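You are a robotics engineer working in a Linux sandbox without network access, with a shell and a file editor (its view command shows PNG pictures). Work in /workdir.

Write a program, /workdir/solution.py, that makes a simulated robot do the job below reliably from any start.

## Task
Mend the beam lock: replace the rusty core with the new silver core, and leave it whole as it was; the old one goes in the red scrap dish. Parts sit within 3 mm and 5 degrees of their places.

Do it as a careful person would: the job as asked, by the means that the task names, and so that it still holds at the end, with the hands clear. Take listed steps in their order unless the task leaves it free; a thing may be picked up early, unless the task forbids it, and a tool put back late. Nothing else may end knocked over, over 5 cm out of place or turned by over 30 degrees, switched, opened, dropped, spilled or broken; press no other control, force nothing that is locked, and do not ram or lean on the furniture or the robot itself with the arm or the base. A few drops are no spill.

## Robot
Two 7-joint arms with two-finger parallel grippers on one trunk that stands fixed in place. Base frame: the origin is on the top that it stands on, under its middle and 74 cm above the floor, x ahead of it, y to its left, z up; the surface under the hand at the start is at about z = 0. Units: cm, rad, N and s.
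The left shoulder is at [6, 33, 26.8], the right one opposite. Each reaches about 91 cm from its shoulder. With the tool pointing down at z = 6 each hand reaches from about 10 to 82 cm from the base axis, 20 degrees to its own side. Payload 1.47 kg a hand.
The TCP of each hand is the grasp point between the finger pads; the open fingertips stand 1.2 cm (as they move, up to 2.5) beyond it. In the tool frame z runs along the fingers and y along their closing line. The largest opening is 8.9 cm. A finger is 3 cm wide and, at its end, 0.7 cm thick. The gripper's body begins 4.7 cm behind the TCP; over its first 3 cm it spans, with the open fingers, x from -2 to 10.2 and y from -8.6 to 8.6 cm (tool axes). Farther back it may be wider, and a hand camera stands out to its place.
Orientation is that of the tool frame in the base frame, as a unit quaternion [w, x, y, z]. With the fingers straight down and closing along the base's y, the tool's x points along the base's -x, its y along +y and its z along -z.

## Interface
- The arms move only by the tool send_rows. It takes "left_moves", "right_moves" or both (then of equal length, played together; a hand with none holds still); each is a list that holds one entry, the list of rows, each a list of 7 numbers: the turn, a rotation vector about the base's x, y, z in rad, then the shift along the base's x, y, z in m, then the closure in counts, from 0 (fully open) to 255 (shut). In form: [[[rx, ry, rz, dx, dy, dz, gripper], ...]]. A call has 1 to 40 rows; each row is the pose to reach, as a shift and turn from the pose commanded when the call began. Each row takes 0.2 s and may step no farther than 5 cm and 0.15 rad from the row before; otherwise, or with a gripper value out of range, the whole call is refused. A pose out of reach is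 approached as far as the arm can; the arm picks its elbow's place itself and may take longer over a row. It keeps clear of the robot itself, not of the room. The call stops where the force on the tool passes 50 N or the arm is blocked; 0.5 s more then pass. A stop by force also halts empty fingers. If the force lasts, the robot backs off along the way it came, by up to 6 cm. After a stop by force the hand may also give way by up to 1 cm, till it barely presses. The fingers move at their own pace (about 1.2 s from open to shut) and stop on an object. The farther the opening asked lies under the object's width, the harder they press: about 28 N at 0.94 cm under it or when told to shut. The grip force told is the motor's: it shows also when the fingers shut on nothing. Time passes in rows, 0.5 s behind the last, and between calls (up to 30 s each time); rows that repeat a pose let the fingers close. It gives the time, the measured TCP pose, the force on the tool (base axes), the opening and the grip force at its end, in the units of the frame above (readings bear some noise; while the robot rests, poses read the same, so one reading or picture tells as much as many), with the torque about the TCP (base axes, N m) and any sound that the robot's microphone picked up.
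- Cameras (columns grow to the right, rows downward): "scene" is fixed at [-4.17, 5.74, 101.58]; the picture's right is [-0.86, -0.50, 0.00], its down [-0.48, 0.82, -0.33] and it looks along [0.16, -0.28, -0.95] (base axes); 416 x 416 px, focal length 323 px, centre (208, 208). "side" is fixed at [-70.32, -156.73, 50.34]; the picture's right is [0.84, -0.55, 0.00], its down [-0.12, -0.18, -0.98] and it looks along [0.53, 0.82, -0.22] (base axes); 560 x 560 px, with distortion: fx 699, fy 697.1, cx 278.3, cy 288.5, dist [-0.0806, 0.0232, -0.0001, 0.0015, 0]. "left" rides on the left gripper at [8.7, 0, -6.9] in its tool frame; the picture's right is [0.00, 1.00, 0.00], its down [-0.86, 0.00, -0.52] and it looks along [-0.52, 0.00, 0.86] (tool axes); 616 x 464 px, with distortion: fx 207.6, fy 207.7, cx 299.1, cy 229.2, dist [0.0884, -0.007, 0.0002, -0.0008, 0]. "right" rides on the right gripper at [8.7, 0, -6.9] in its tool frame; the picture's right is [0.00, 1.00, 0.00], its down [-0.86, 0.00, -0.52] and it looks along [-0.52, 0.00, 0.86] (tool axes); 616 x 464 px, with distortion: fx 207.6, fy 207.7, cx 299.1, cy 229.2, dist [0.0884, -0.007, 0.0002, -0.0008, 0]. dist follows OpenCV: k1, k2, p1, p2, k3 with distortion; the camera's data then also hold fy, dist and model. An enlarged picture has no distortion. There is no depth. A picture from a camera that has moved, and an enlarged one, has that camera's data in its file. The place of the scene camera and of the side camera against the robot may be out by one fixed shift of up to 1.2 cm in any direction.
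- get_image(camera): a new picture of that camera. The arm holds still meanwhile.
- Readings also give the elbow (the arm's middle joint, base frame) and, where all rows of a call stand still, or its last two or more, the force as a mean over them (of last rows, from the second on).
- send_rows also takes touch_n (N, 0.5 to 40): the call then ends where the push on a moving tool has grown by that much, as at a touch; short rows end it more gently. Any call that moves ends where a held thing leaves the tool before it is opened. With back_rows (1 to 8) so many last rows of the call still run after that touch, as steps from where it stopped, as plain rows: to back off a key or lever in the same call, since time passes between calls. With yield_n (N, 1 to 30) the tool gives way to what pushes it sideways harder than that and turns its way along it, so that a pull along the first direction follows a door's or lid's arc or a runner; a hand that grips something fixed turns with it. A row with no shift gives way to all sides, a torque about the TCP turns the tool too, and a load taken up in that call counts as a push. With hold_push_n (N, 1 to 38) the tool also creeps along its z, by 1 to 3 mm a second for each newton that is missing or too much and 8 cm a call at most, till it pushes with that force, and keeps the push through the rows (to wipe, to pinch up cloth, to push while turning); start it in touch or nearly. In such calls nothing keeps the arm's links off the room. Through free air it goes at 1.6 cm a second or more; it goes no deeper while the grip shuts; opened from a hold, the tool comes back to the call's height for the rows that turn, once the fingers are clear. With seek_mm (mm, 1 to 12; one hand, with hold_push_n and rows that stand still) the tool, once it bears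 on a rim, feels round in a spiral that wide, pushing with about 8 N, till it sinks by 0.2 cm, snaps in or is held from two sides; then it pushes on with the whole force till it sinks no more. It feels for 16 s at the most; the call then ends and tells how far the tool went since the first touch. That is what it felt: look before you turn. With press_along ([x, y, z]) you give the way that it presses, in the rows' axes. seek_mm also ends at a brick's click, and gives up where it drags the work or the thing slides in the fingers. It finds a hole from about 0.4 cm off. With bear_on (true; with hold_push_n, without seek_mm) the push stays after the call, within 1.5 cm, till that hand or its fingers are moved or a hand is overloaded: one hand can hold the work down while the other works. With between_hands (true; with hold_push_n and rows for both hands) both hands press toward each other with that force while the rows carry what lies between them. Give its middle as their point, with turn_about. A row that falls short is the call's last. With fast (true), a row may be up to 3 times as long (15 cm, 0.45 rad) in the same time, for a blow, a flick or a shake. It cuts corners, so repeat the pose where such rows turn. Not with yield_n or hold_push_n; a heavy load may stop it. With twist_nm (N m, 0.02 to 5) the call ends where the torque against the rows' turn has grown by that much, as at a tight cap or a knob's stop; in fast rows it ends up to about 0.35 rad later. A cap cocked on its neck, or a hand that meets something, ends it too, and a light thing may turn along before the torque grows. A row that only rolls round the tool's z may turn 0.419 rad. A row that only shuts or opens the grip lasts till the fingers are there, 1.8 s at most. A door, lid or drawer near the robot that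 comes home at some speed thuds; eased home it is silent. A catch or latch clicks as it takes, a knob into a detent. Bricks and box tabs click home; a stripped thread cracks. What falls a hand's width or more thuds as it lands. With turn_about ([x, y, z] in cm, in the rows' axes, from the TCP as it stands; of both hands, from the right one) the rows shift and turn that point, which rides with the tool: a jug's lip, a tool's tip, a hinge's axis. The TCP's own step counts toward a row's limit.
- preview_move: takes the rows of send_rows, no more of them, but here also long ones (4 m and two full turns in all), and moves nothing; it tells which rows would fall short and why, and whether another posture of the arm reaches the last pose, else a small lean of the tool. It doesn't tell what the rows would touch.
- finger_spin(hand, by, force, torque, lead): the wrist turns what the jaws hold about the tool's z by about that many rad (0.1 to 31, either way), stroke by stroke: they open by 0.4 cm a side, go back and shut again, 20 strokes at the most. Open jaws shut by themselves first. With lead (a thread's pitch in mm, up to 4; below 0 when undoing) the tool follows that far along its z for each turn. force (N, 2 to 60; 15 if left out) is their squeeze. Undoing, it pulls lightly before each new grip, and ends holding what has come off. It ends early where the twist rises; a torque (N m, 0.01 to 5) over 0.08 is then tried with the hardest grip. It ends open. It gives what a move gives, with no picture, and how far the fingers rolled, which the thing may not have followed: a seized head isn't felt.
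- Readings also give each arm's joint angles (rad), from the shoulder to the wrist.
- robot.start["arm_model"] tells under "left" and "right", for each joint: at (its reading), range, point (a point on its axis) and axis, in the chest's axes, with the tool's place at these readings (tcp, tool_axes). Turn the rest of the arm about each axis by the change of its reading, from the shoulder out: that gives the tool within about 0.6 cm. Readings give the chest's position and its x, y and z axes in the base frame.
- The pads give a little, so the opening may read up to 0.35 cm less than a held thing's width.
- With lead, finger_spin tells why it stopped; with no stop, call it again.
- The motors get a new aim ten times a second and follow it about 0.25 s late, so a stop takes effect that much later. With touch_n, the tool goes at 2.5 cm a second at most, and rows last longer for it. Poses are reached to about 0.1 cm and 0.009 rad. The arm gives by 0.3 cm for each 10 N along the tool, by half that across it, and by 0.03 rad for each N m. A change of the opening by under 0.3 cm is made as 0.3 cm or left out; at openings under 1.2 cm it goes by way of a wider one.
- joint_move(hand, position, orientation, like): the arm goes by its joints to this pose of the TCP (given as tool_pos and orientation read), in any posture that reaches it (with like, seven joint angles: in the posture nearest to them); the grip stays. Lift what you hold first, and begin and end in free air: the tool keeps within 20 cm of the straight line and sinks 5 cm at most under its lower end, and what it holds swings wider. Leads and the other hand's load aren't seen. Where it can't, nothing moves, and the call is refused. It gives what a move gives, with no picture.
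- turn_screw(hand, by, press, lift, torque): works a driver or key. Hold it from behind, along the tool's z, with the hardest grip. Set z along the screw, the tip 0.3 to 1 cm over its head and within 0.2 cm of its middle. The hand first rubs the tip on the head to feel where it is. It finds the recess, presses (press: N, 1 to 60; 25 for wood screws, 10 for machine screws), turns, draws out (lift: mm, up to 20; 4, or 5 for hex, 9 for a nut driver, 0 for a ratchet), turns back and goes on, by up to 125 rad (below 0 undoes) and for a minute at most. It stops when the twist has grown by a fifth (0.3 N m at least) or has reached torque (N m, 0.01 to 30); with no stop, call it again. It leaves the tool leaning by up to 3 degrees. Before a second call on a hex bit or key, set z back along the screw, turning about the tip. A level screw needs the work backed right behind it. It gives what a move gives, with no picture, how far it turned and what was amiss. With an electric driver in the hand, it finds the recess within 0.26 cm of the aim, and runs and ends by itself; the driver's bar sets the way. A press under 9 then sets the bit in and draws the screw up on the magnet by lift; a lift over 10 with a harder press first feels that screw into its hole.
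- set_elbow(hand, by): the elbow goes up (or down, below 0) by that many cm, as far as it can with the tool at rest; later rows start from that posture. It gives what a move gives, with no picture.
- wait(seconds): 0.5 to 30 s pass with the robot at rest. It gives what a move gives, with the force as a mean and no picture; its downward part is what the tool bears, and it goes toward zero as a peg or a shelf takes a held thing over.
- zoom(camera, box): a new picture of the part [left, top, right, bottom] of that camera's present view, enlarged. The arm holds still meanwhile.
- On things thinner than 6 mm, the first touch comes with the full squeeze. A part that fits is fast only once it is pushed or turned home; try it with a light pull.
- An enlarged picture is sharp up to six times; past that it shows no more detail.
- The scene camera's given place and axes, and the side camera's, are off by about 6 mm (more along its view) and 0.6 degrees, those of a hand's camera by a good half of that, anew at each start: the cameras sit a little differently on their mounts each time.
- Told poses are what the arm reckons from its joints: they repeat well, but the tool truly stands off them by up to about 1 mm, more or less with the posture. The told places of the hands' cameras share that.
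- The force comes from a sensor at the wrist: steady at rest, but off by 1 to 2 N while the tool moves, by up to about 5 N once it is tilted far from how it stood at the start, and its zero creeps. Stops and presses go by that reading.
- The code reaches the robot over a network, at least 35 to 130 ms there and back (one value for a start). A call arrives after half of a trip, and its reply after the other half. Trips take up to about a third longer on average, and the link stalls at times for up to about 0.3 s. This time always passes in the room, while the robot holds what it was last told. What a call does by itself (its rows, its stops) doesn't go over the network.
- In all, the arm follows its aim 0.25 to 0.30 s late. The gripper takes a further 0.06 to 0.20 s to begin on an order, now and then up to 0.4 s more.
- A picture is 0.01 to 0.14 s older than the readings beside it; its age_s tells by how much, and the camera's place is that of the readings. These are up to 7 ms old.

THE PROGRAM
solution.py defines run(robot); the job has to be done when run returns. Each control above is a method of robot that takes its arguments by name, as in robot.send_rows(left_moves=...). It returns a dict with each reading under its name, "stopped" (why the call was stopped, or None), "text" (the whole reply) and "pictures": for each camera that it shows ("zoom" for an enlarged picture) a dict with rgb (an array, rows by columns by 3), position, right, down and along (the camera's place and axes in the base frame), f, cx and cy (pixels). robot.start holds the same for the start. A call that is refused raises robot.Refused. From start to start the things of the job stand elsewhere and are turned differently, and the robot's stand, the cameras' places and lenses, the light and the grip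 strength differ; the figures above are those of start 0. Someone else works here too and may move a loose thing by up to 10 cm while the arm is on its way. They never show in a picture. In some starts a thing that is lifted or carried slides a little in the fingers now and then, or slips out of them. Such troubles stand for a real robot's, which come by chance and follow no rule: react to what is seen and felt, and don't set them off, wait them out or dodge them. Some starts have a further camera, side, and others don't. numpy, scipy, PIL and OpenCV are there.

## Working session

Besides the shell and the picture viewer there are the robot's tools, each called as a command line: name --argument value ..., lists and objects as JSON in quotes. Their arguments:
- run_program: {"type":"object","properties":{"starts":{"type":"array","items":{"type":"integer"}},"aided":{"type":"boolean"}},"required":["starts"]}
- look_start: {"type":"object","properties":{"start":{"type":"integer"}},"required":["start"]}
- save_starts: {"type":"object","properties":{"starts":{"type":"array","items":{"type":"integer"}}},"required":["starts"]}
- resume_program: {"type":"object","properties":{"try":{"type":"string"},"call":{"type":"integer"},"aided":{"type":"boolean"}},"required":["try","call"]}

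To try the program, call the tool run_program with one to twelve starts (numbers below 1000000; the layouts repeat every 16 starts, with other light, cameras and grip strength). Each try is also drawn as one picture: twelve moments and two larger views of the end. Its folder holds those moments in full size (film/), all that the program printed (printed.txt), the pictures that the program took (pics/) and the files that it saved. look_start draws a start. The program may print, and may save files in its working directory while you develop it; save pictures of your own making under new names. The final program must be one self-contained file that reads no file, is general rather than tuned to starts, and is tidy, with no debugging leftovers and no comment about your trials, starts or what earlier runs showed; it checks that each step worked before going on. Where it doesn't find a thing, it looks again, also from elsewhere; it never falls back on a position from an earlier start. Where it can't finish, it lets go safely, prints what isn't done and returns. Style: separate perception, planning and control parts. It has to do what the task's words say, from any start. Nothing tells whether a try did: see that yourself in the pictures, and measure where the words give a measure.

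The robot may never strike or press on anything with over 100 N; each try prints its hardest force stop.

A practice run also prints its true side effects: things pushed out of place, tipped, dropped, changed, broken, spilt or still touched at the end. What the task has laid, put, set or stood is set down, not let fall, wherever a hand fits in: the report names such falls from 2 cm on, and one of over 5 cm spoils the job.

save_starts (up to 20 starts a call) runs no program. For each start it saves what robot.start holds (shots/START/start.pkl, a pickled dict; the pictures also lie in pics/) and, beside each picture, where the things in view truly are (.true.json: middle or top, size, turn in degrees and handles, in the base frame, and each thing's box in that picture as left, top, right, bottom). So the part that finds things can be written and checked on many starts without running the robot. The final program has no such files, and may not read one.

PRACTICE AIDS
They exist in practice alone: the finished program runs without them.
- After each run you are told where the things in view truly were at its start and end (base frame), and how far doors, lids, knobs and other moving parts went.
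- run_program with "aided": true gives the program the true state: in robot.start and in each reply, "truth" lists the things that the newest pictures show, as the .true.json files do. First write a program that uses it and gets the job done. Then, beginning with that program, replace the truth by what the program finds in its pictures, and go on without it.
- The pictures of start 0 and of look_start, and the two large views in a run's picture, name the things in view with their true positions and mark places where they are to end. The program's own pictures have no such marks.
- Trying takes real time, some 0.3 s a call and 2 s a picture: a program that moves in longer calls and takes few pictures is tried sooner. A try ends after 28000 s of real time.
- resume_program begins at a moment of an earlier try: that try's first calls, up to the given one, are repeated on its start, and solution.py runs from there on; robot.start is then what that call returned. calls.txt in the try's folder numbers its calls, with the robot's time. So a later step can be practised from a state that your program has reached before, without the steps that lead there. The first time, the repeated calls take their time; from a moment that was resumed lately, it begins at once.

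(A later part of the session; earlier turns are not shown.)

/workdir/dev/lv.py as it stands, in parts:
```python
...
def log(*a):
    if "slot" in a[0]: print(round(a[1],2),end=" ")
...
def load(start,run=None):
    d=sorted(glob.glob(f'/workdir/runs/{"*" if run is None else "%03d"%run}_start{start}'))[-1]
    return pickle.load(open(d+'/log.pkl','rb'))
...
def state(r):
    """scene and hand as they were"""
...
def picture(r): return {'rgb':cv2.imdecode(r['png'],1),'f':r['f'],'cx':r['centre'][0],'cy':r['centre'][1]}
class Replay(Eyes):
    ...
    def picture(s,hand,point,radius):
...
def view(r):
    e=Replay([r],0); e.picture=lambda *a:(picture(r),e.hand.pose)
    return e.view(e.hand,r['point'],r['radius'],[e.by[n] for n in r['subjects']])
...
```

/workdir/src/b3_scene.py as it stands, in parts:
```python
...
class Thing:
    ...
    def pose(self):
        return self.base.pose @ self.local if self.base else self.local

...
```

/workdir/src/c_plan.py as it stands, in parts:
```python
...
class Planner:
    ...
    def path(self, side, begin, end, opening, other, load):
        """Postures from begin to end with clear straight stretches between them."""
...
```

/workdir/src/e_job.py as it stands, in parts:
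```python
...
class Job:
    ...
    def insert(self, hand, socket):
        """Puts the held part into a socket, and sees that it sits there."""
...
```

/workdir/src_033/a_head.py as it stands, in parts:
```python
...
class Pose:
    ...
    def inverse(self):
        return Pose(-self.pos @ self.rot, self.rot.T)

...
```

View /workdir/runs/041_start0/end.png

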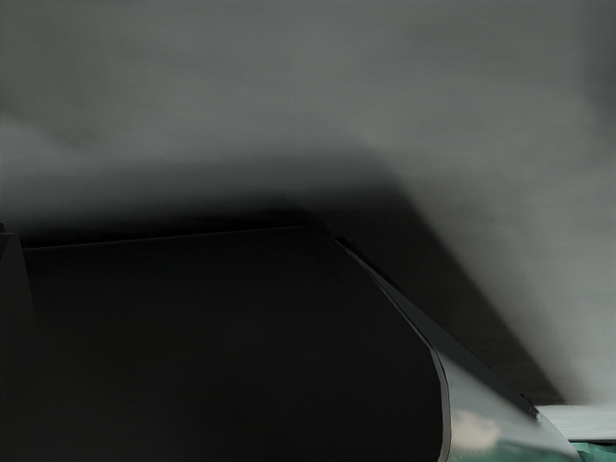

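```bash
cd /workdir; cat src/b1_shapes.py
```

```text
# =============================================================================
# Perception: shapes and their edges in a picture
# =============================================================================

def circle(radius, z, x=0.0, y=0.0):
    angles = np.arange(24) * np.pi / 12
    return np.c_[x + radius * np.cos(angles), y + radius * np.sin(angles), np.full(24, z)]


def oblong(half_x, half_y, corner, z, x=0.0, y=0.0):
    """A level rectangle with rounded corners."""
    quarter, step = np.divmod(np.arange(20), 5)
    angles = (quarter + step / 4) * np.pi / 2
    signs = np.array([[1, 1], [-1, 1], [-1, -1], [1, -1]])[quarter]
    flat = signs * [half_x - corner, half_y - corner] + corner * np.c_[np.cos(angles), np.sin(angles)]
    return np.c_[flat + [x, y], np.full(20, z)]


def prism(top, bottom):
    """The solid under a level contour, down to a height."""
    return np.vstack([top, top * [1, 1, 0] + bottom * UP])


def cuboid(xs, ys, zs):
    return np.array(list(itertools.product(xs, ys, zs)), float)


@dataclass
class Shape:
    """Points along the edges of convex solids and along marks on them, and the solids' faces."""
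    points: np.ndarray
    tangents: np.ndarray
    normals: np.ndarray     # of the two faces that meet at each point
    sharp: np.ndarray       # whether the edge shows also where it is no outline
    hulls: list

    @staticmethod
    def of(solids=(), rims=(), lines=(), spacing=0.1):
        """Solids are given by their corners, rims as level contours, lines as (from, to, one facing or two)."""
        edges, hulls = [(a, b, facings[0], facings[-1]) for a, b, *facings in lines], []
        for rim in rims:
            edges += [(a, b, UP, UP) for a, b in zip(rim, np.roll(rim, 1, 0))]
        for corners in solids:
            hull = ConvexHull(corners)
            hulls.append(np.unique(hull.equations.round(5), axis=0))
            for face, k in itertools.product(range(len(hull.simplices)), range(3)):
                one, two = hull.equations[face, :3], hull.equations[hull.neighbors[face, k], :3]
                if face < hull.neighbors[face, k] and one @ two < 0.9999:
                    edges.append((*corners[np.delete(hull.simplices[face], k)], one, two))
        a, b, one, two = np.array(edges, float).swapaxes(0, 1)
        lengths = np.linalg.norm(b - a, axis=1)
        along = np.arange(spacing / 2, lengths.sum(), spacing)
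        edge = np.searchsorted(np.cumsum(lengths), along)
        tangents = unit(b[edge] - a[edge])
        cosine = (one * two).sum(1)[edge]
        return Shape(b[edge] - tangents * (np.cumsum(lengths)[edge] - along)[:, None], tangents,
                     np.stack([one, two], 1)[edge], (cosine < 0.8) | (cosine > 0.9999), hulls)

    def at(self, pose):
        hulls = [np.c_[faces[:, :3] @ pose.rot.T, faces[:, 3] - faces[:, :3] @ (pose.pos @ pose.rot)]
                 for faces in self.hulls]
        return Shape(pose(self.points), self.tangents @ pose.rot.T, self.normals @ pose.rot.T, self.sharp, hulls)

    def __add__(self, other):
        return Shape(np.vstack([self.points, other.points]), np.vstack([self.tangents, other.tangents]),
                     np.vstack([self.normals, other.normals]), np.r_[self.sharp, other.sharp],
                     self.hulls + other.hulls)


def hidden(points, eye, hulls):
    """Which points lie in or behind some convex solids, seen from an eye."""
    covered = np.zeros(len(points), bool)
    for faces in hulls:
        inside = -(points @ faces[:, :3].T + faces[:, 3] + 0.02)
        outward = (eye - points) @ faces[:, :3].T + 1e-9
        enters = np.where(outward < 0, inside / outward, 0).max(1, initial=0)
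        covered |= enters < np.where(outward > 0, inside / outward, 1).min(1, initial=1)
    return covered


def heading(across, count):
    """Which of so many directions, over half a turn, each edge is square to."""
    return np.round(np.arctan2(across[:, 1], across[:, 0]) * count / np.pi).astype(int) % count


def balanced(evidence, across):
    """The mean evidence for some edges; the direction that is borne out worst counts for half."""
    weights = (across @ np.array([[1, 0.707, 0, -0.707], [0, 0.707, 1, 0.707]])) ** 8 + 1e-3
    return (evidence.mean(-1) + (evidence @ (weights / weights.sum(0)).astype(np.float32)).min(-1)) / 2


class View:
    """A picture without distortion, its camera's pose, and the solids that may block its sight."""

    EDGE = 0.015    # a step in the log of the brightness, per pixel, that makes a clear edge

    def __init__(self, picture, camera, blockers=()):
        self.rgb, self.camera, self.blockers = picture["rgb"], camera, list(blockers)
        self.focal, self.centre = picture["f"], np.array([picture["cx"], picture["cy"]])
        self.size = np.array(self.rgb.shape[1::-1])
        self.levels = np.log(cv2.GaussianBlur(self.rgb.astype(np.float32), (0, 0), 0.9) + 18)

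    def project(self, points):
        seen = self.camera.local(points)
        return seen[..., :2] / np.maximum(seen[..., 2:], 0.1) * self.focal + self.centre

    def scale(self, point):
        """Pixels to the cm at a point."""
        return self.focal / max(self.camera.local(point)[2], 1)

    def shows(self, points, blockers=None):
        pixels = self.project(points)
        inside = np.all((pixels > 3) & (pixels < self.size - 4), axis=1)
        inside[inside] = ~hidden(points[inside], self.camera.pos, self.blockers if blockers is None else blockers)
        return inside

    def around(self, layer, points, radius):
        """The mean of a layer of the picture within about a radius of each point."""
        column, row = np.clip(self.project(points).round().astype(int), 0, self.size - 1).T
        width = 1 + int(2 * radius * self.scale(points.mean(0)))
        return cv2.blur(layer.astype(np.float32), (width, width))[row, column]

    def edges(self, shape, most, cell=2, sliding=False):
        """Points of a shape's edges that the picture should show, and their directions in the picture.

        Of the points that run the same way through a cell of pixels, one is kept."""
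        facing = (shape.normals * (self.camera.pos - shape.points)[:, None]).sum(2) > 0
        keep = np.flatnonzero((facing[:, 0] != facing[:, 1]) | (shape.sharp & facing[:, 0]))
        keep = keep[::1 + len(keep) // (4 * most)]
        if sliding:
            keep = keep[~hidden(shape.points[keep], self.camera.pos, shape.hulls)]
        else:
            keep = keep[self.shows(shape.points[keep], shape.hulls + self.blockers)]
        points = shape.points[keep]
        pixels = self.project(points)
        across = unit((self.project(points + 1e-3 * shape.tangents[keep]) - pixels)[:, ::-1] * [1, -1] + 1e-12)
        keep = np.sort(np.unique(np.round(pixels / cell) @ [4, 1e5] + heading(across, 4), return_index=True)[1])
        keep = keep[np.linspace(0, len(keep) - 1, min(most, len(keep))).astype(int)]
        return points[keep], across[keep]

    def clearness(self):
        """For eight directions: how clear an edge runs through each pixel."""
        dx, dy = (cv2.Sobel(self.levels, cv2.CV_32F, 1 - k, k, scale=1 / 8) for k in (0, 1))
        slopes = np.array([np.sqrt(((dx * np.cos(angle) + dy * np.sin(angle)) ** 2).mean(2))
                           for angle in np.arange(8, dtype=np.float32) * np.pi / 8])
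        square = np.maximum(slopes - 1.5 * np.roll(slopes, 4, 0), 0) ** 2
        return square / (square + self.EDGE ** 2)

    def edge_maps(self, shrink):
        """For eight directions: how clear an edge lies near each pixel of the shrunk picture."""
        maps = []
        for clear in self.clearness:
            clear = cv2.dilate(clear, np.ones((1 + 2 * round(shrink / 2),) * 2))
            clear = cv2.resize(clear, None, fx=1 / shrink, fy=1 / shrink, interpolation=cv2.INTER_AREA)
            maps.append(np.pad((clear + cv2.dilate(clear, np.ones((3, 3)))) / 2, 1, constant_values=0.25))
        return np.array(maps)

    def nearest_edges(self, pixels, across, reach):
        """Looks square to each expected edge. Gives the offset of the likeliest one and its clearness."""
        offsets = np.arange(-np.ceil(2 * reach) - 2, np.ceil(2 * reach) + 3)
        samples = (pixels[:, None, None] + offsets[:, None, None] * across[:, None, None]
                   + np.arange(-2, 3)[:, None] * (across[:, ::-1] * [1, -1])[:, None, None])
        samples = samples.reshape(len(pixels), -1, 2).astype(np.float32)
        profile = cv2.remap(self.levels, samples, None, cv2.INTER_LINEAR, borderMode=cv2.BORDER_REPLICATE)
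        profile = profile.reshape(len(pixels), len(offsets), 5, 3).mean(2)
        slope = np.linalg.norm(profile[:, 2:] - profile[:, :-2], axis=2) / (2 * 3 ** 0.5)
        before, middle, after = slope[:, :-2], slope[:, 1:-1], slope[:, 2:]
        peaks = offsets[2:-2] + 0.5 * (before - after) / np.minimum(before - 2 * middle + after, -1e-9)
        clear = np.where((middle >= before) & (middle > after), middle ** 2 / (middle ** 2 + self.EDGE ** 2), 0)
        best = (clear * np.exp(-0.5 * (peaks / reach) ** 2)).argmax(1)
        rows = np.arange(len(pixels))
        return np.clip(peaks[rows, best], offsets[0], offsets[-1]), clear[rows, best]

    def support(self, shape):
        """The share of a shape's edges that the picture bears out."""
        points, across = self.edges(shape, 600)
        if len(points) < 8:
            return 0.0
        miss, clear = self.nearest_edges(self.project(points), across, 1.5)
        return balanced(clear * np.exp(-0.5 * (miss / 1.5) ** 2), across)


def nudged(pose, pivot, change):
    """A pose after a shift and a turn, both given in a pivot's frame."""
    return pivot @ Pose(change[:3], Rotation.from_rotvec(change[3:]).as_matrix()) @ pivot.inverse() @ pose


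def search(view, shape, guesses, shifts, step, count):
    """Slides some guesses of a shape's pose by many shifts. Gives the best few poses that differ."""
    middle = guesses[0](shape.points.mean(0)) + shifts.mean(0)
    shrink = max(1.05, 0.5 * step * view.scale(middle))
    maps = view.edge_maps(shrink)
    _, height, width = maps.shape
    # Shifts are taken in patches, within which the shape shows the same edges.
    patch = np.round((shifts - shifts.mean(0)) / (0.3 * np.linalg.norm(middle - view.camera.pos))) @ [1, 1e2, 1e4]
    found = []
    for guess, some in itertools.product(guesses, [shifts[patch == k] for k in np.unique(patch)]):
        points, across = view.edges(shape.at(guess.shifted(some.mean(0))), 150, 2 * shrink, np.ptp(shifts, axis=0).max() > 5)
        if len(points) < 12:
            continue
        x, y, z = (view.camera.local(points - some.mean(0)).T[:, None].astype(np.float32)
                   + (some @ view.camera.rot).T[:, :, None].astype(np.float32))
        zoom, (left, top) = np.float32(view.focal / shrink) / np.maximum(z, 0.1), (view.centre + 0.5) / shrink + 1
        column = np.clip(x * zoom + np.float32(left), 0, width - 1).astype(np.int32)
        row = np.clip(y * zoom + np.float32(top), 0, height - 1).astype(np.int32)
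        scores = balanced(maps.ravel()[(heading(across, 8) * height + row) * width + column], across)
        found.append((scores.max(), guess.shifted(some[scores.argmax()])))
    best, probes = [], shape.points[::1 + len(shape.points) // 200]
    for score, pose in sorted(found, key=lambda entry: -entry[0]):
        if len(best) < count and all(cdist(pose(probes), old(probes)).min(1).max() > 3 * step for old in best):
            best.append(pose)
            pose.score = score
    return best


def fit(sights, guess, pivot, doubts, reach, start=None):
    """Moves a pose until the edges of its shapes meet those in their views, given as (view, shape).

    Doubts tell how far the guess may be off along and about the pivot's axes; reach is how far the
    start may be off, in cm. Gives the pose and its support."""
    doubts = np.array(doubts, float)
    off = pivot.inverse() @ (start or guess) @ guess.inverse() @ pivot
    change = np.r_[off.pos, rotvec(off.rot)]
    for share in (1, 0.7, 0.5, 0.35, 0.25, 0.15, 0.1, 0):
        pose, rows, misses, weights = nudged(guess, pivot, change), [], [], []
        for view, shape in sights:
            points, across = view.edges(shape.at(pose), 400)
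            if len(points) < 8:
                continue
            pixels = view.project(points)
            width = max(share * reach * view.scale(points.mean(0)), 1.3)
            miss, clear = view.nearest_edges(pixels, across, width)
            moved = [view.project(nudged(guess, pivot, change + 1e-4 * axis)(pose.local(points))) for axis in np.eye(6)]
            rows.append(((np.array(moved) - pixels) * across).sum(2).T * doubts / 1e-4 / (0.5 * width))
            misses.append(miss / (0.5 * width))
            weights.append(clear * min(1, 50 / len(points)))
        if not rows:
            return guess, 0.0
        rows, misses, weights, stride = np.vstack(rows), np.concatenate(misses), np.concatenate(weights), np.zeros(6)
        for _ in range(4):
            trusted = rows.T * weights / (1 + (misses - rows @ stride) ** 2 / 2)
            stride = np.linalg.solve(trusted @ rows + np.eye(6), trusted @ misses - change / (doubts + 1e-9))
        change = change + stride * doubts
    pose = nudged(guess, pivot, change)
    return pose, np.mean([view.support(shape.at(pose)) for view, shape in sights])


def grid(reach, step, axes=(X, Y)):
    """Shifts along two axes, out to a reach."""
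    line = step * np.arange(-np.ceil(reach / step), np.ceil(reach / step) + 1)
    return np.array(list(itertools.product(line, line))) @ np.array(axes)
```

```bash
cd /workdir; grep -A2 "offer . plate" runs/*/log.txt | grep -v 036_start239 | cut -c1-150 | head -20; python - <<'E'
import glob,cv2,numpy as np
fs=sorted(glob.glob('runs/040_start4/pics/*zoom*.png')); ims=[]
for k in (22,33,220):
    im=cv2.imread(fs[k+10]); L=np.log(cv2.GaussianBlur(im.astype(np.float32),(0,0),0.9)+18)
    c=(L[...,2]+L[...,1])/2-L[...,0]
    ims+=[cv2.resize(np.clip(128+250*(c-np.median(c)),0,255).astype(np.uint8),(520,392))]
    print(np.percentile(c,[1,50,99.5,99.9]))
import sys; sys.path.insert(0,'dev')
from lv import load,picture
n=0
for d in sorted(glob.glob('runs/03[13]_start*'))[::-1]:
    if not glob.glob(d+'/log.pkl'): continue
    L=load(int(d.split('start')[1]),int(d[5:8]))
    for r in L:
        if any(x['name']=='ring pin' and (x['tag'].startswith('discover') or x['tag']=='seat' and r['scene']['ring pin'][1]=='stand') and x['support']>.55 for x in r['notes']) and n<6:
            im=picture(r)['rgb']; Lg=np.log(cv2.GaussianBlur(im.astype(np.float32),(0,0),0.9)+18); c=(Lg[...,0]+Lg[...,1])/2-Lg[...,2]
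            ims+=[cv2.resize(np.clip(128+250*(c-np.median(c)),0,255).astype(np.uint8),(520,392))]; n+=1; print(d,np.percentile(c,[1,50,99.5,99.9])); break
cv2.imwrite('dev/m.png',np.vstack([np.hstack(ims[i:i+3]) for i in range(0,9,3)]))
E
```

```text
--
--
--
--
--
[-0.05385022 -0.01855087  0.08431222  0.41328552]
[-0.03891563 -0.00102425  0.62816352  0.72286032]
[-0.0103059   0.03374052  0.11333192  0.12314869]Traceback (most recent call last):
  File "<stdin>", line 15, in <module>
  File "<stdin>", line 15, in <genexpr>
KeyError: 'ring pin'
```

View /workdir/dev/m.png

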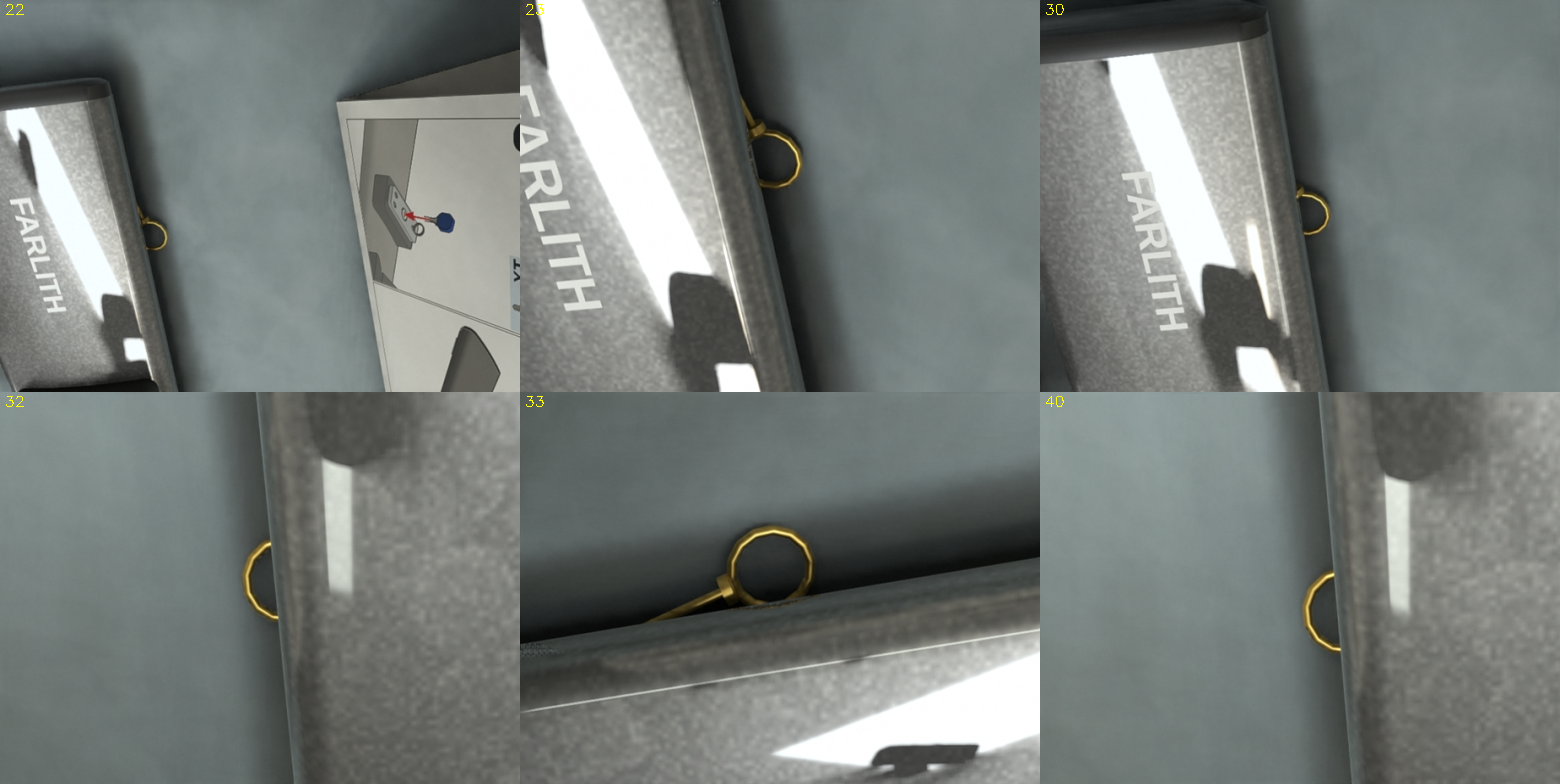

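```bash
cd /workdir; python - <<'E'
import glob,cv2,numpy as np,sys
fs=sorted(glob.glob('runs/040_start4/pics/*zoom*.png')); ims=[]
def chroma(rgb):
    L=np.log(cv2.GaussianBlur(rgb.astype(np.float32),(0,0),0.9)+18); c=(L[...,0]+L[...,1])/2-L[...,2]
    print(np.percentile(c,[1,50,99.5,99.9]).round(2)); return cv2.resize(np.clip(90+220*c,0,255).astype(np.uint8),(440,330))
for k in (22,33,220): ims.append(chroma(cv2.imread(fs[k+10])[...,::-1]))
sys.path.insert(0,'dev')
from lv import load,picture
for d in sorted(glob.glob('runs/0[23]*_start*'))[::-1]:
    if not glob.glob(d+'/log.pkl') or len(ims)>=12: continue
    L=load(int(d.split('start')[1]),int(d[5:8]))
    for r in L:
        if any(x['name']=='ring pin' and x['tag'].startswith('discover' if len(ims)<10 else 'seat') and x['support']>.55 for x in r['notes']):
            print(d,end=' '); ims.append(chroma(picture(r)['rgb'])); break
while len(ims)<12: ims.append(0*ims[0])
cv2.imwrite('dev/m.png',np.vstack([np.hstack(ims[i:i+3]) for i in range(0,12,3)]))
E
```

```text
[-0.05 -0.02  0.08  0.41]
[-0.04 -0.    0.63  0.72]
[-0.01  0.03  0.11  0.12]
runs/036_start239 [-0.05 -0.03  0.67  0.74]
runs/033_start228 [0.02 0.04 0.71 0.8 ]
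runs/033_start225 [-0.01  0.    0.45  0.61]
runs/033_start224 [-0.16 -0.04  0.49  0.66]
runs/031_start198 [-0.03 -0.01  0.44  0.65]
runs/031_start196 [-0.14  0.01  0.67  0.73]
runs/031_start195 [-0.03  0.08  0.52  0.7 ]
runs/028_start198 [-0.13  0.01  0.67  0.74]
runs/028_start197 [-0.2  -0.09  0.53  0.66]
```

View /workdir/dev/m.png

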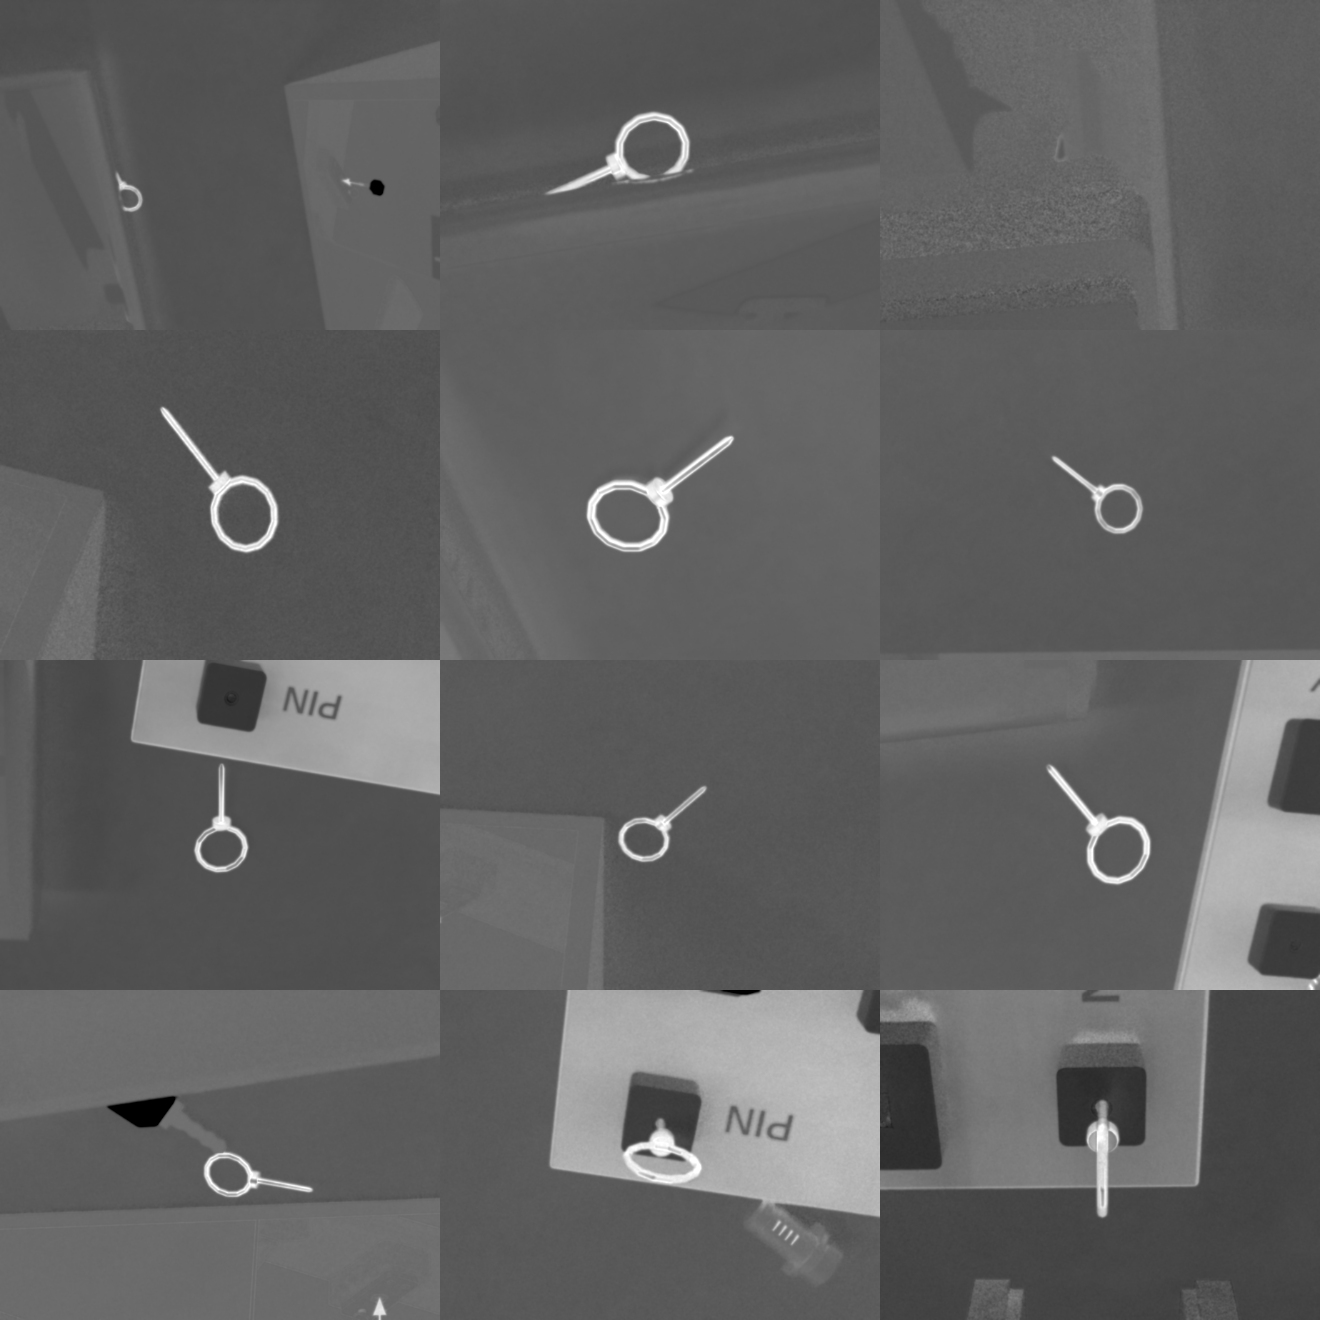

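```bash
cd /workdir/dev; python - <<'E'
from lv import *
L=load(0,41); r=L[-1]; v=view(r); sc,_,_=state(r); cam=sc.lock.pose.inverse()@v.camera
for px in ((22,249),(310,227),(345,243),(400,303),(437,356),(447,400),(445,440),(435,460)):
    d=cam.rot@np.r_[(np.array(px)-v.centre)/v.focal,1]
    print(px,[ (cam.pos+d*(x-cam.pos[0])/d[0]) for x in (-19.8,-19.0)])
im=np.clip((v.rgb/255.)**0.45*255,0,255).astype(np.uint8)[::-1,::-1].copy(); cv2.imwrite('m.png',im[...,::-1])
E
```

```text
(22, 249) [array([-19.8 ,  -2.07,   0.33]), array([-19.  ,  -2.64,   0.09])]
(310, 227) [array([-19.8 ,   3.51,   0.36]), array([-19.  ,   3.25,   0.13])]
(345, 243) [array([-19.8 ,   4.11,   0.68]), array([-19.  ,   3.89,   0.47])]
(400, 303) [array([-19.8,   5. ,   1.7]), array([-19.  ,   4.82,   1.54])]
(437, 356) [array([-19.8 ,   5.54,   2.52]), array([-19.  ,   5.39,   2.41])]
(447, 400) [array([-19.8 ,   5.65,   3.15]), array([-19.  ,   5.51,   3.08])]
(445, 440) [array([-19.8 ,   5.59,   3.7 ]), array([-19.  ,   5.45,   3.66])]
(435, 460) [array([-19.8 ,   5.43,   3.97]), array([-19.  ,   5.27,   3.94])]
```

View /workdir/dev/m.png

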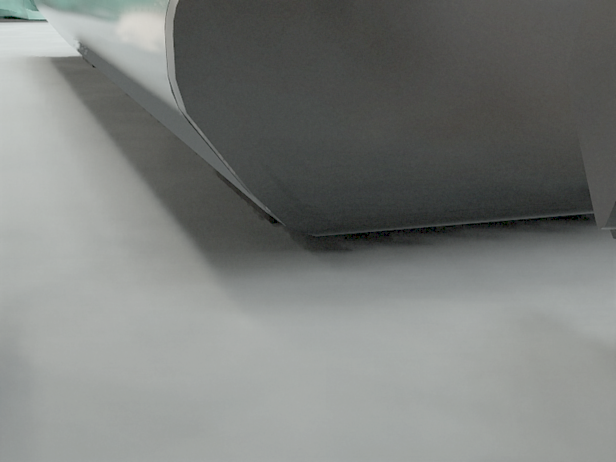

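```bash
cd /workdir; ls; ls src dev; wc -l src/*; cat dev/build.sh
```

```text
dev
log.txt
pics
replies.txt
runs
shots
solution.py
src
src_024
src_031
src_033
start0
dev:
aid.py
aid2.py
base.py
build.sh
bx.py
bx2.py
cal1.py
cal2.py
cal3.py
carve.py
carve2.py
chk239.py
col.py
col2.py
cores.pkl
delta0L.npy
drop.py
drop2.py
e1.py
e10.py
e11.py
e12.py
e13.py
e14.py
e15.py
e16.py
e2.py
e3.py
e4.py
e5.py
e6.py
e7.py
e8.py
e9.py
ed.py
edge.py
exp_jm.py
exp_pl.py
exp_u.py
fix5.py
force.py
hook.py
jm.py
jm2.pkl
jm2.py
jm3.py
jm4.py
kin0.py
lay.py
lay2.py
lg.sh
lg2.py
log5.pkl
lv.py
m.png
m1.png
m2.png
meet.py
mk_exp.py
mont.py
ov.py
pp.py
pr.py
pr2.py
probe.py
pv.py
reach.py
reach2.py
rest.py
scenes0.png
scenes1.png
show.py
showlog.py
sol_028.py
t1.py
t10.py
t2.py
t3.py
t4.py
t5.py
t6.py
t7.py
t8.py
t9.py
tab.py
tune.py
util.py
wall.py
wall2.py
x.py
y.py
z1.py
z2.py

src:
a_head.py
b1_shapes.py
b2_models.py
b3_scene.py
c_plan.py
d_control.py
e_job.py
    89 src/a_head.py
   254 src/b1_shapes.py
   116 src/b2_models.py
   456 src/b3_scene.py
   557 src/c_plan.py
   277 src/d_control.py
   488 src/e_job.py
  2237 total
cd /workdir; cat src/a_head.py src/b1_shapes.py src/b2_models.py src/b3_scene.py src/c_plan.py src/d_control.py src/e_job.py dev/hook.py $@ > solution.py; python -m pyflakes solution.py 2>/dev/null; python -c "import solution"
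```

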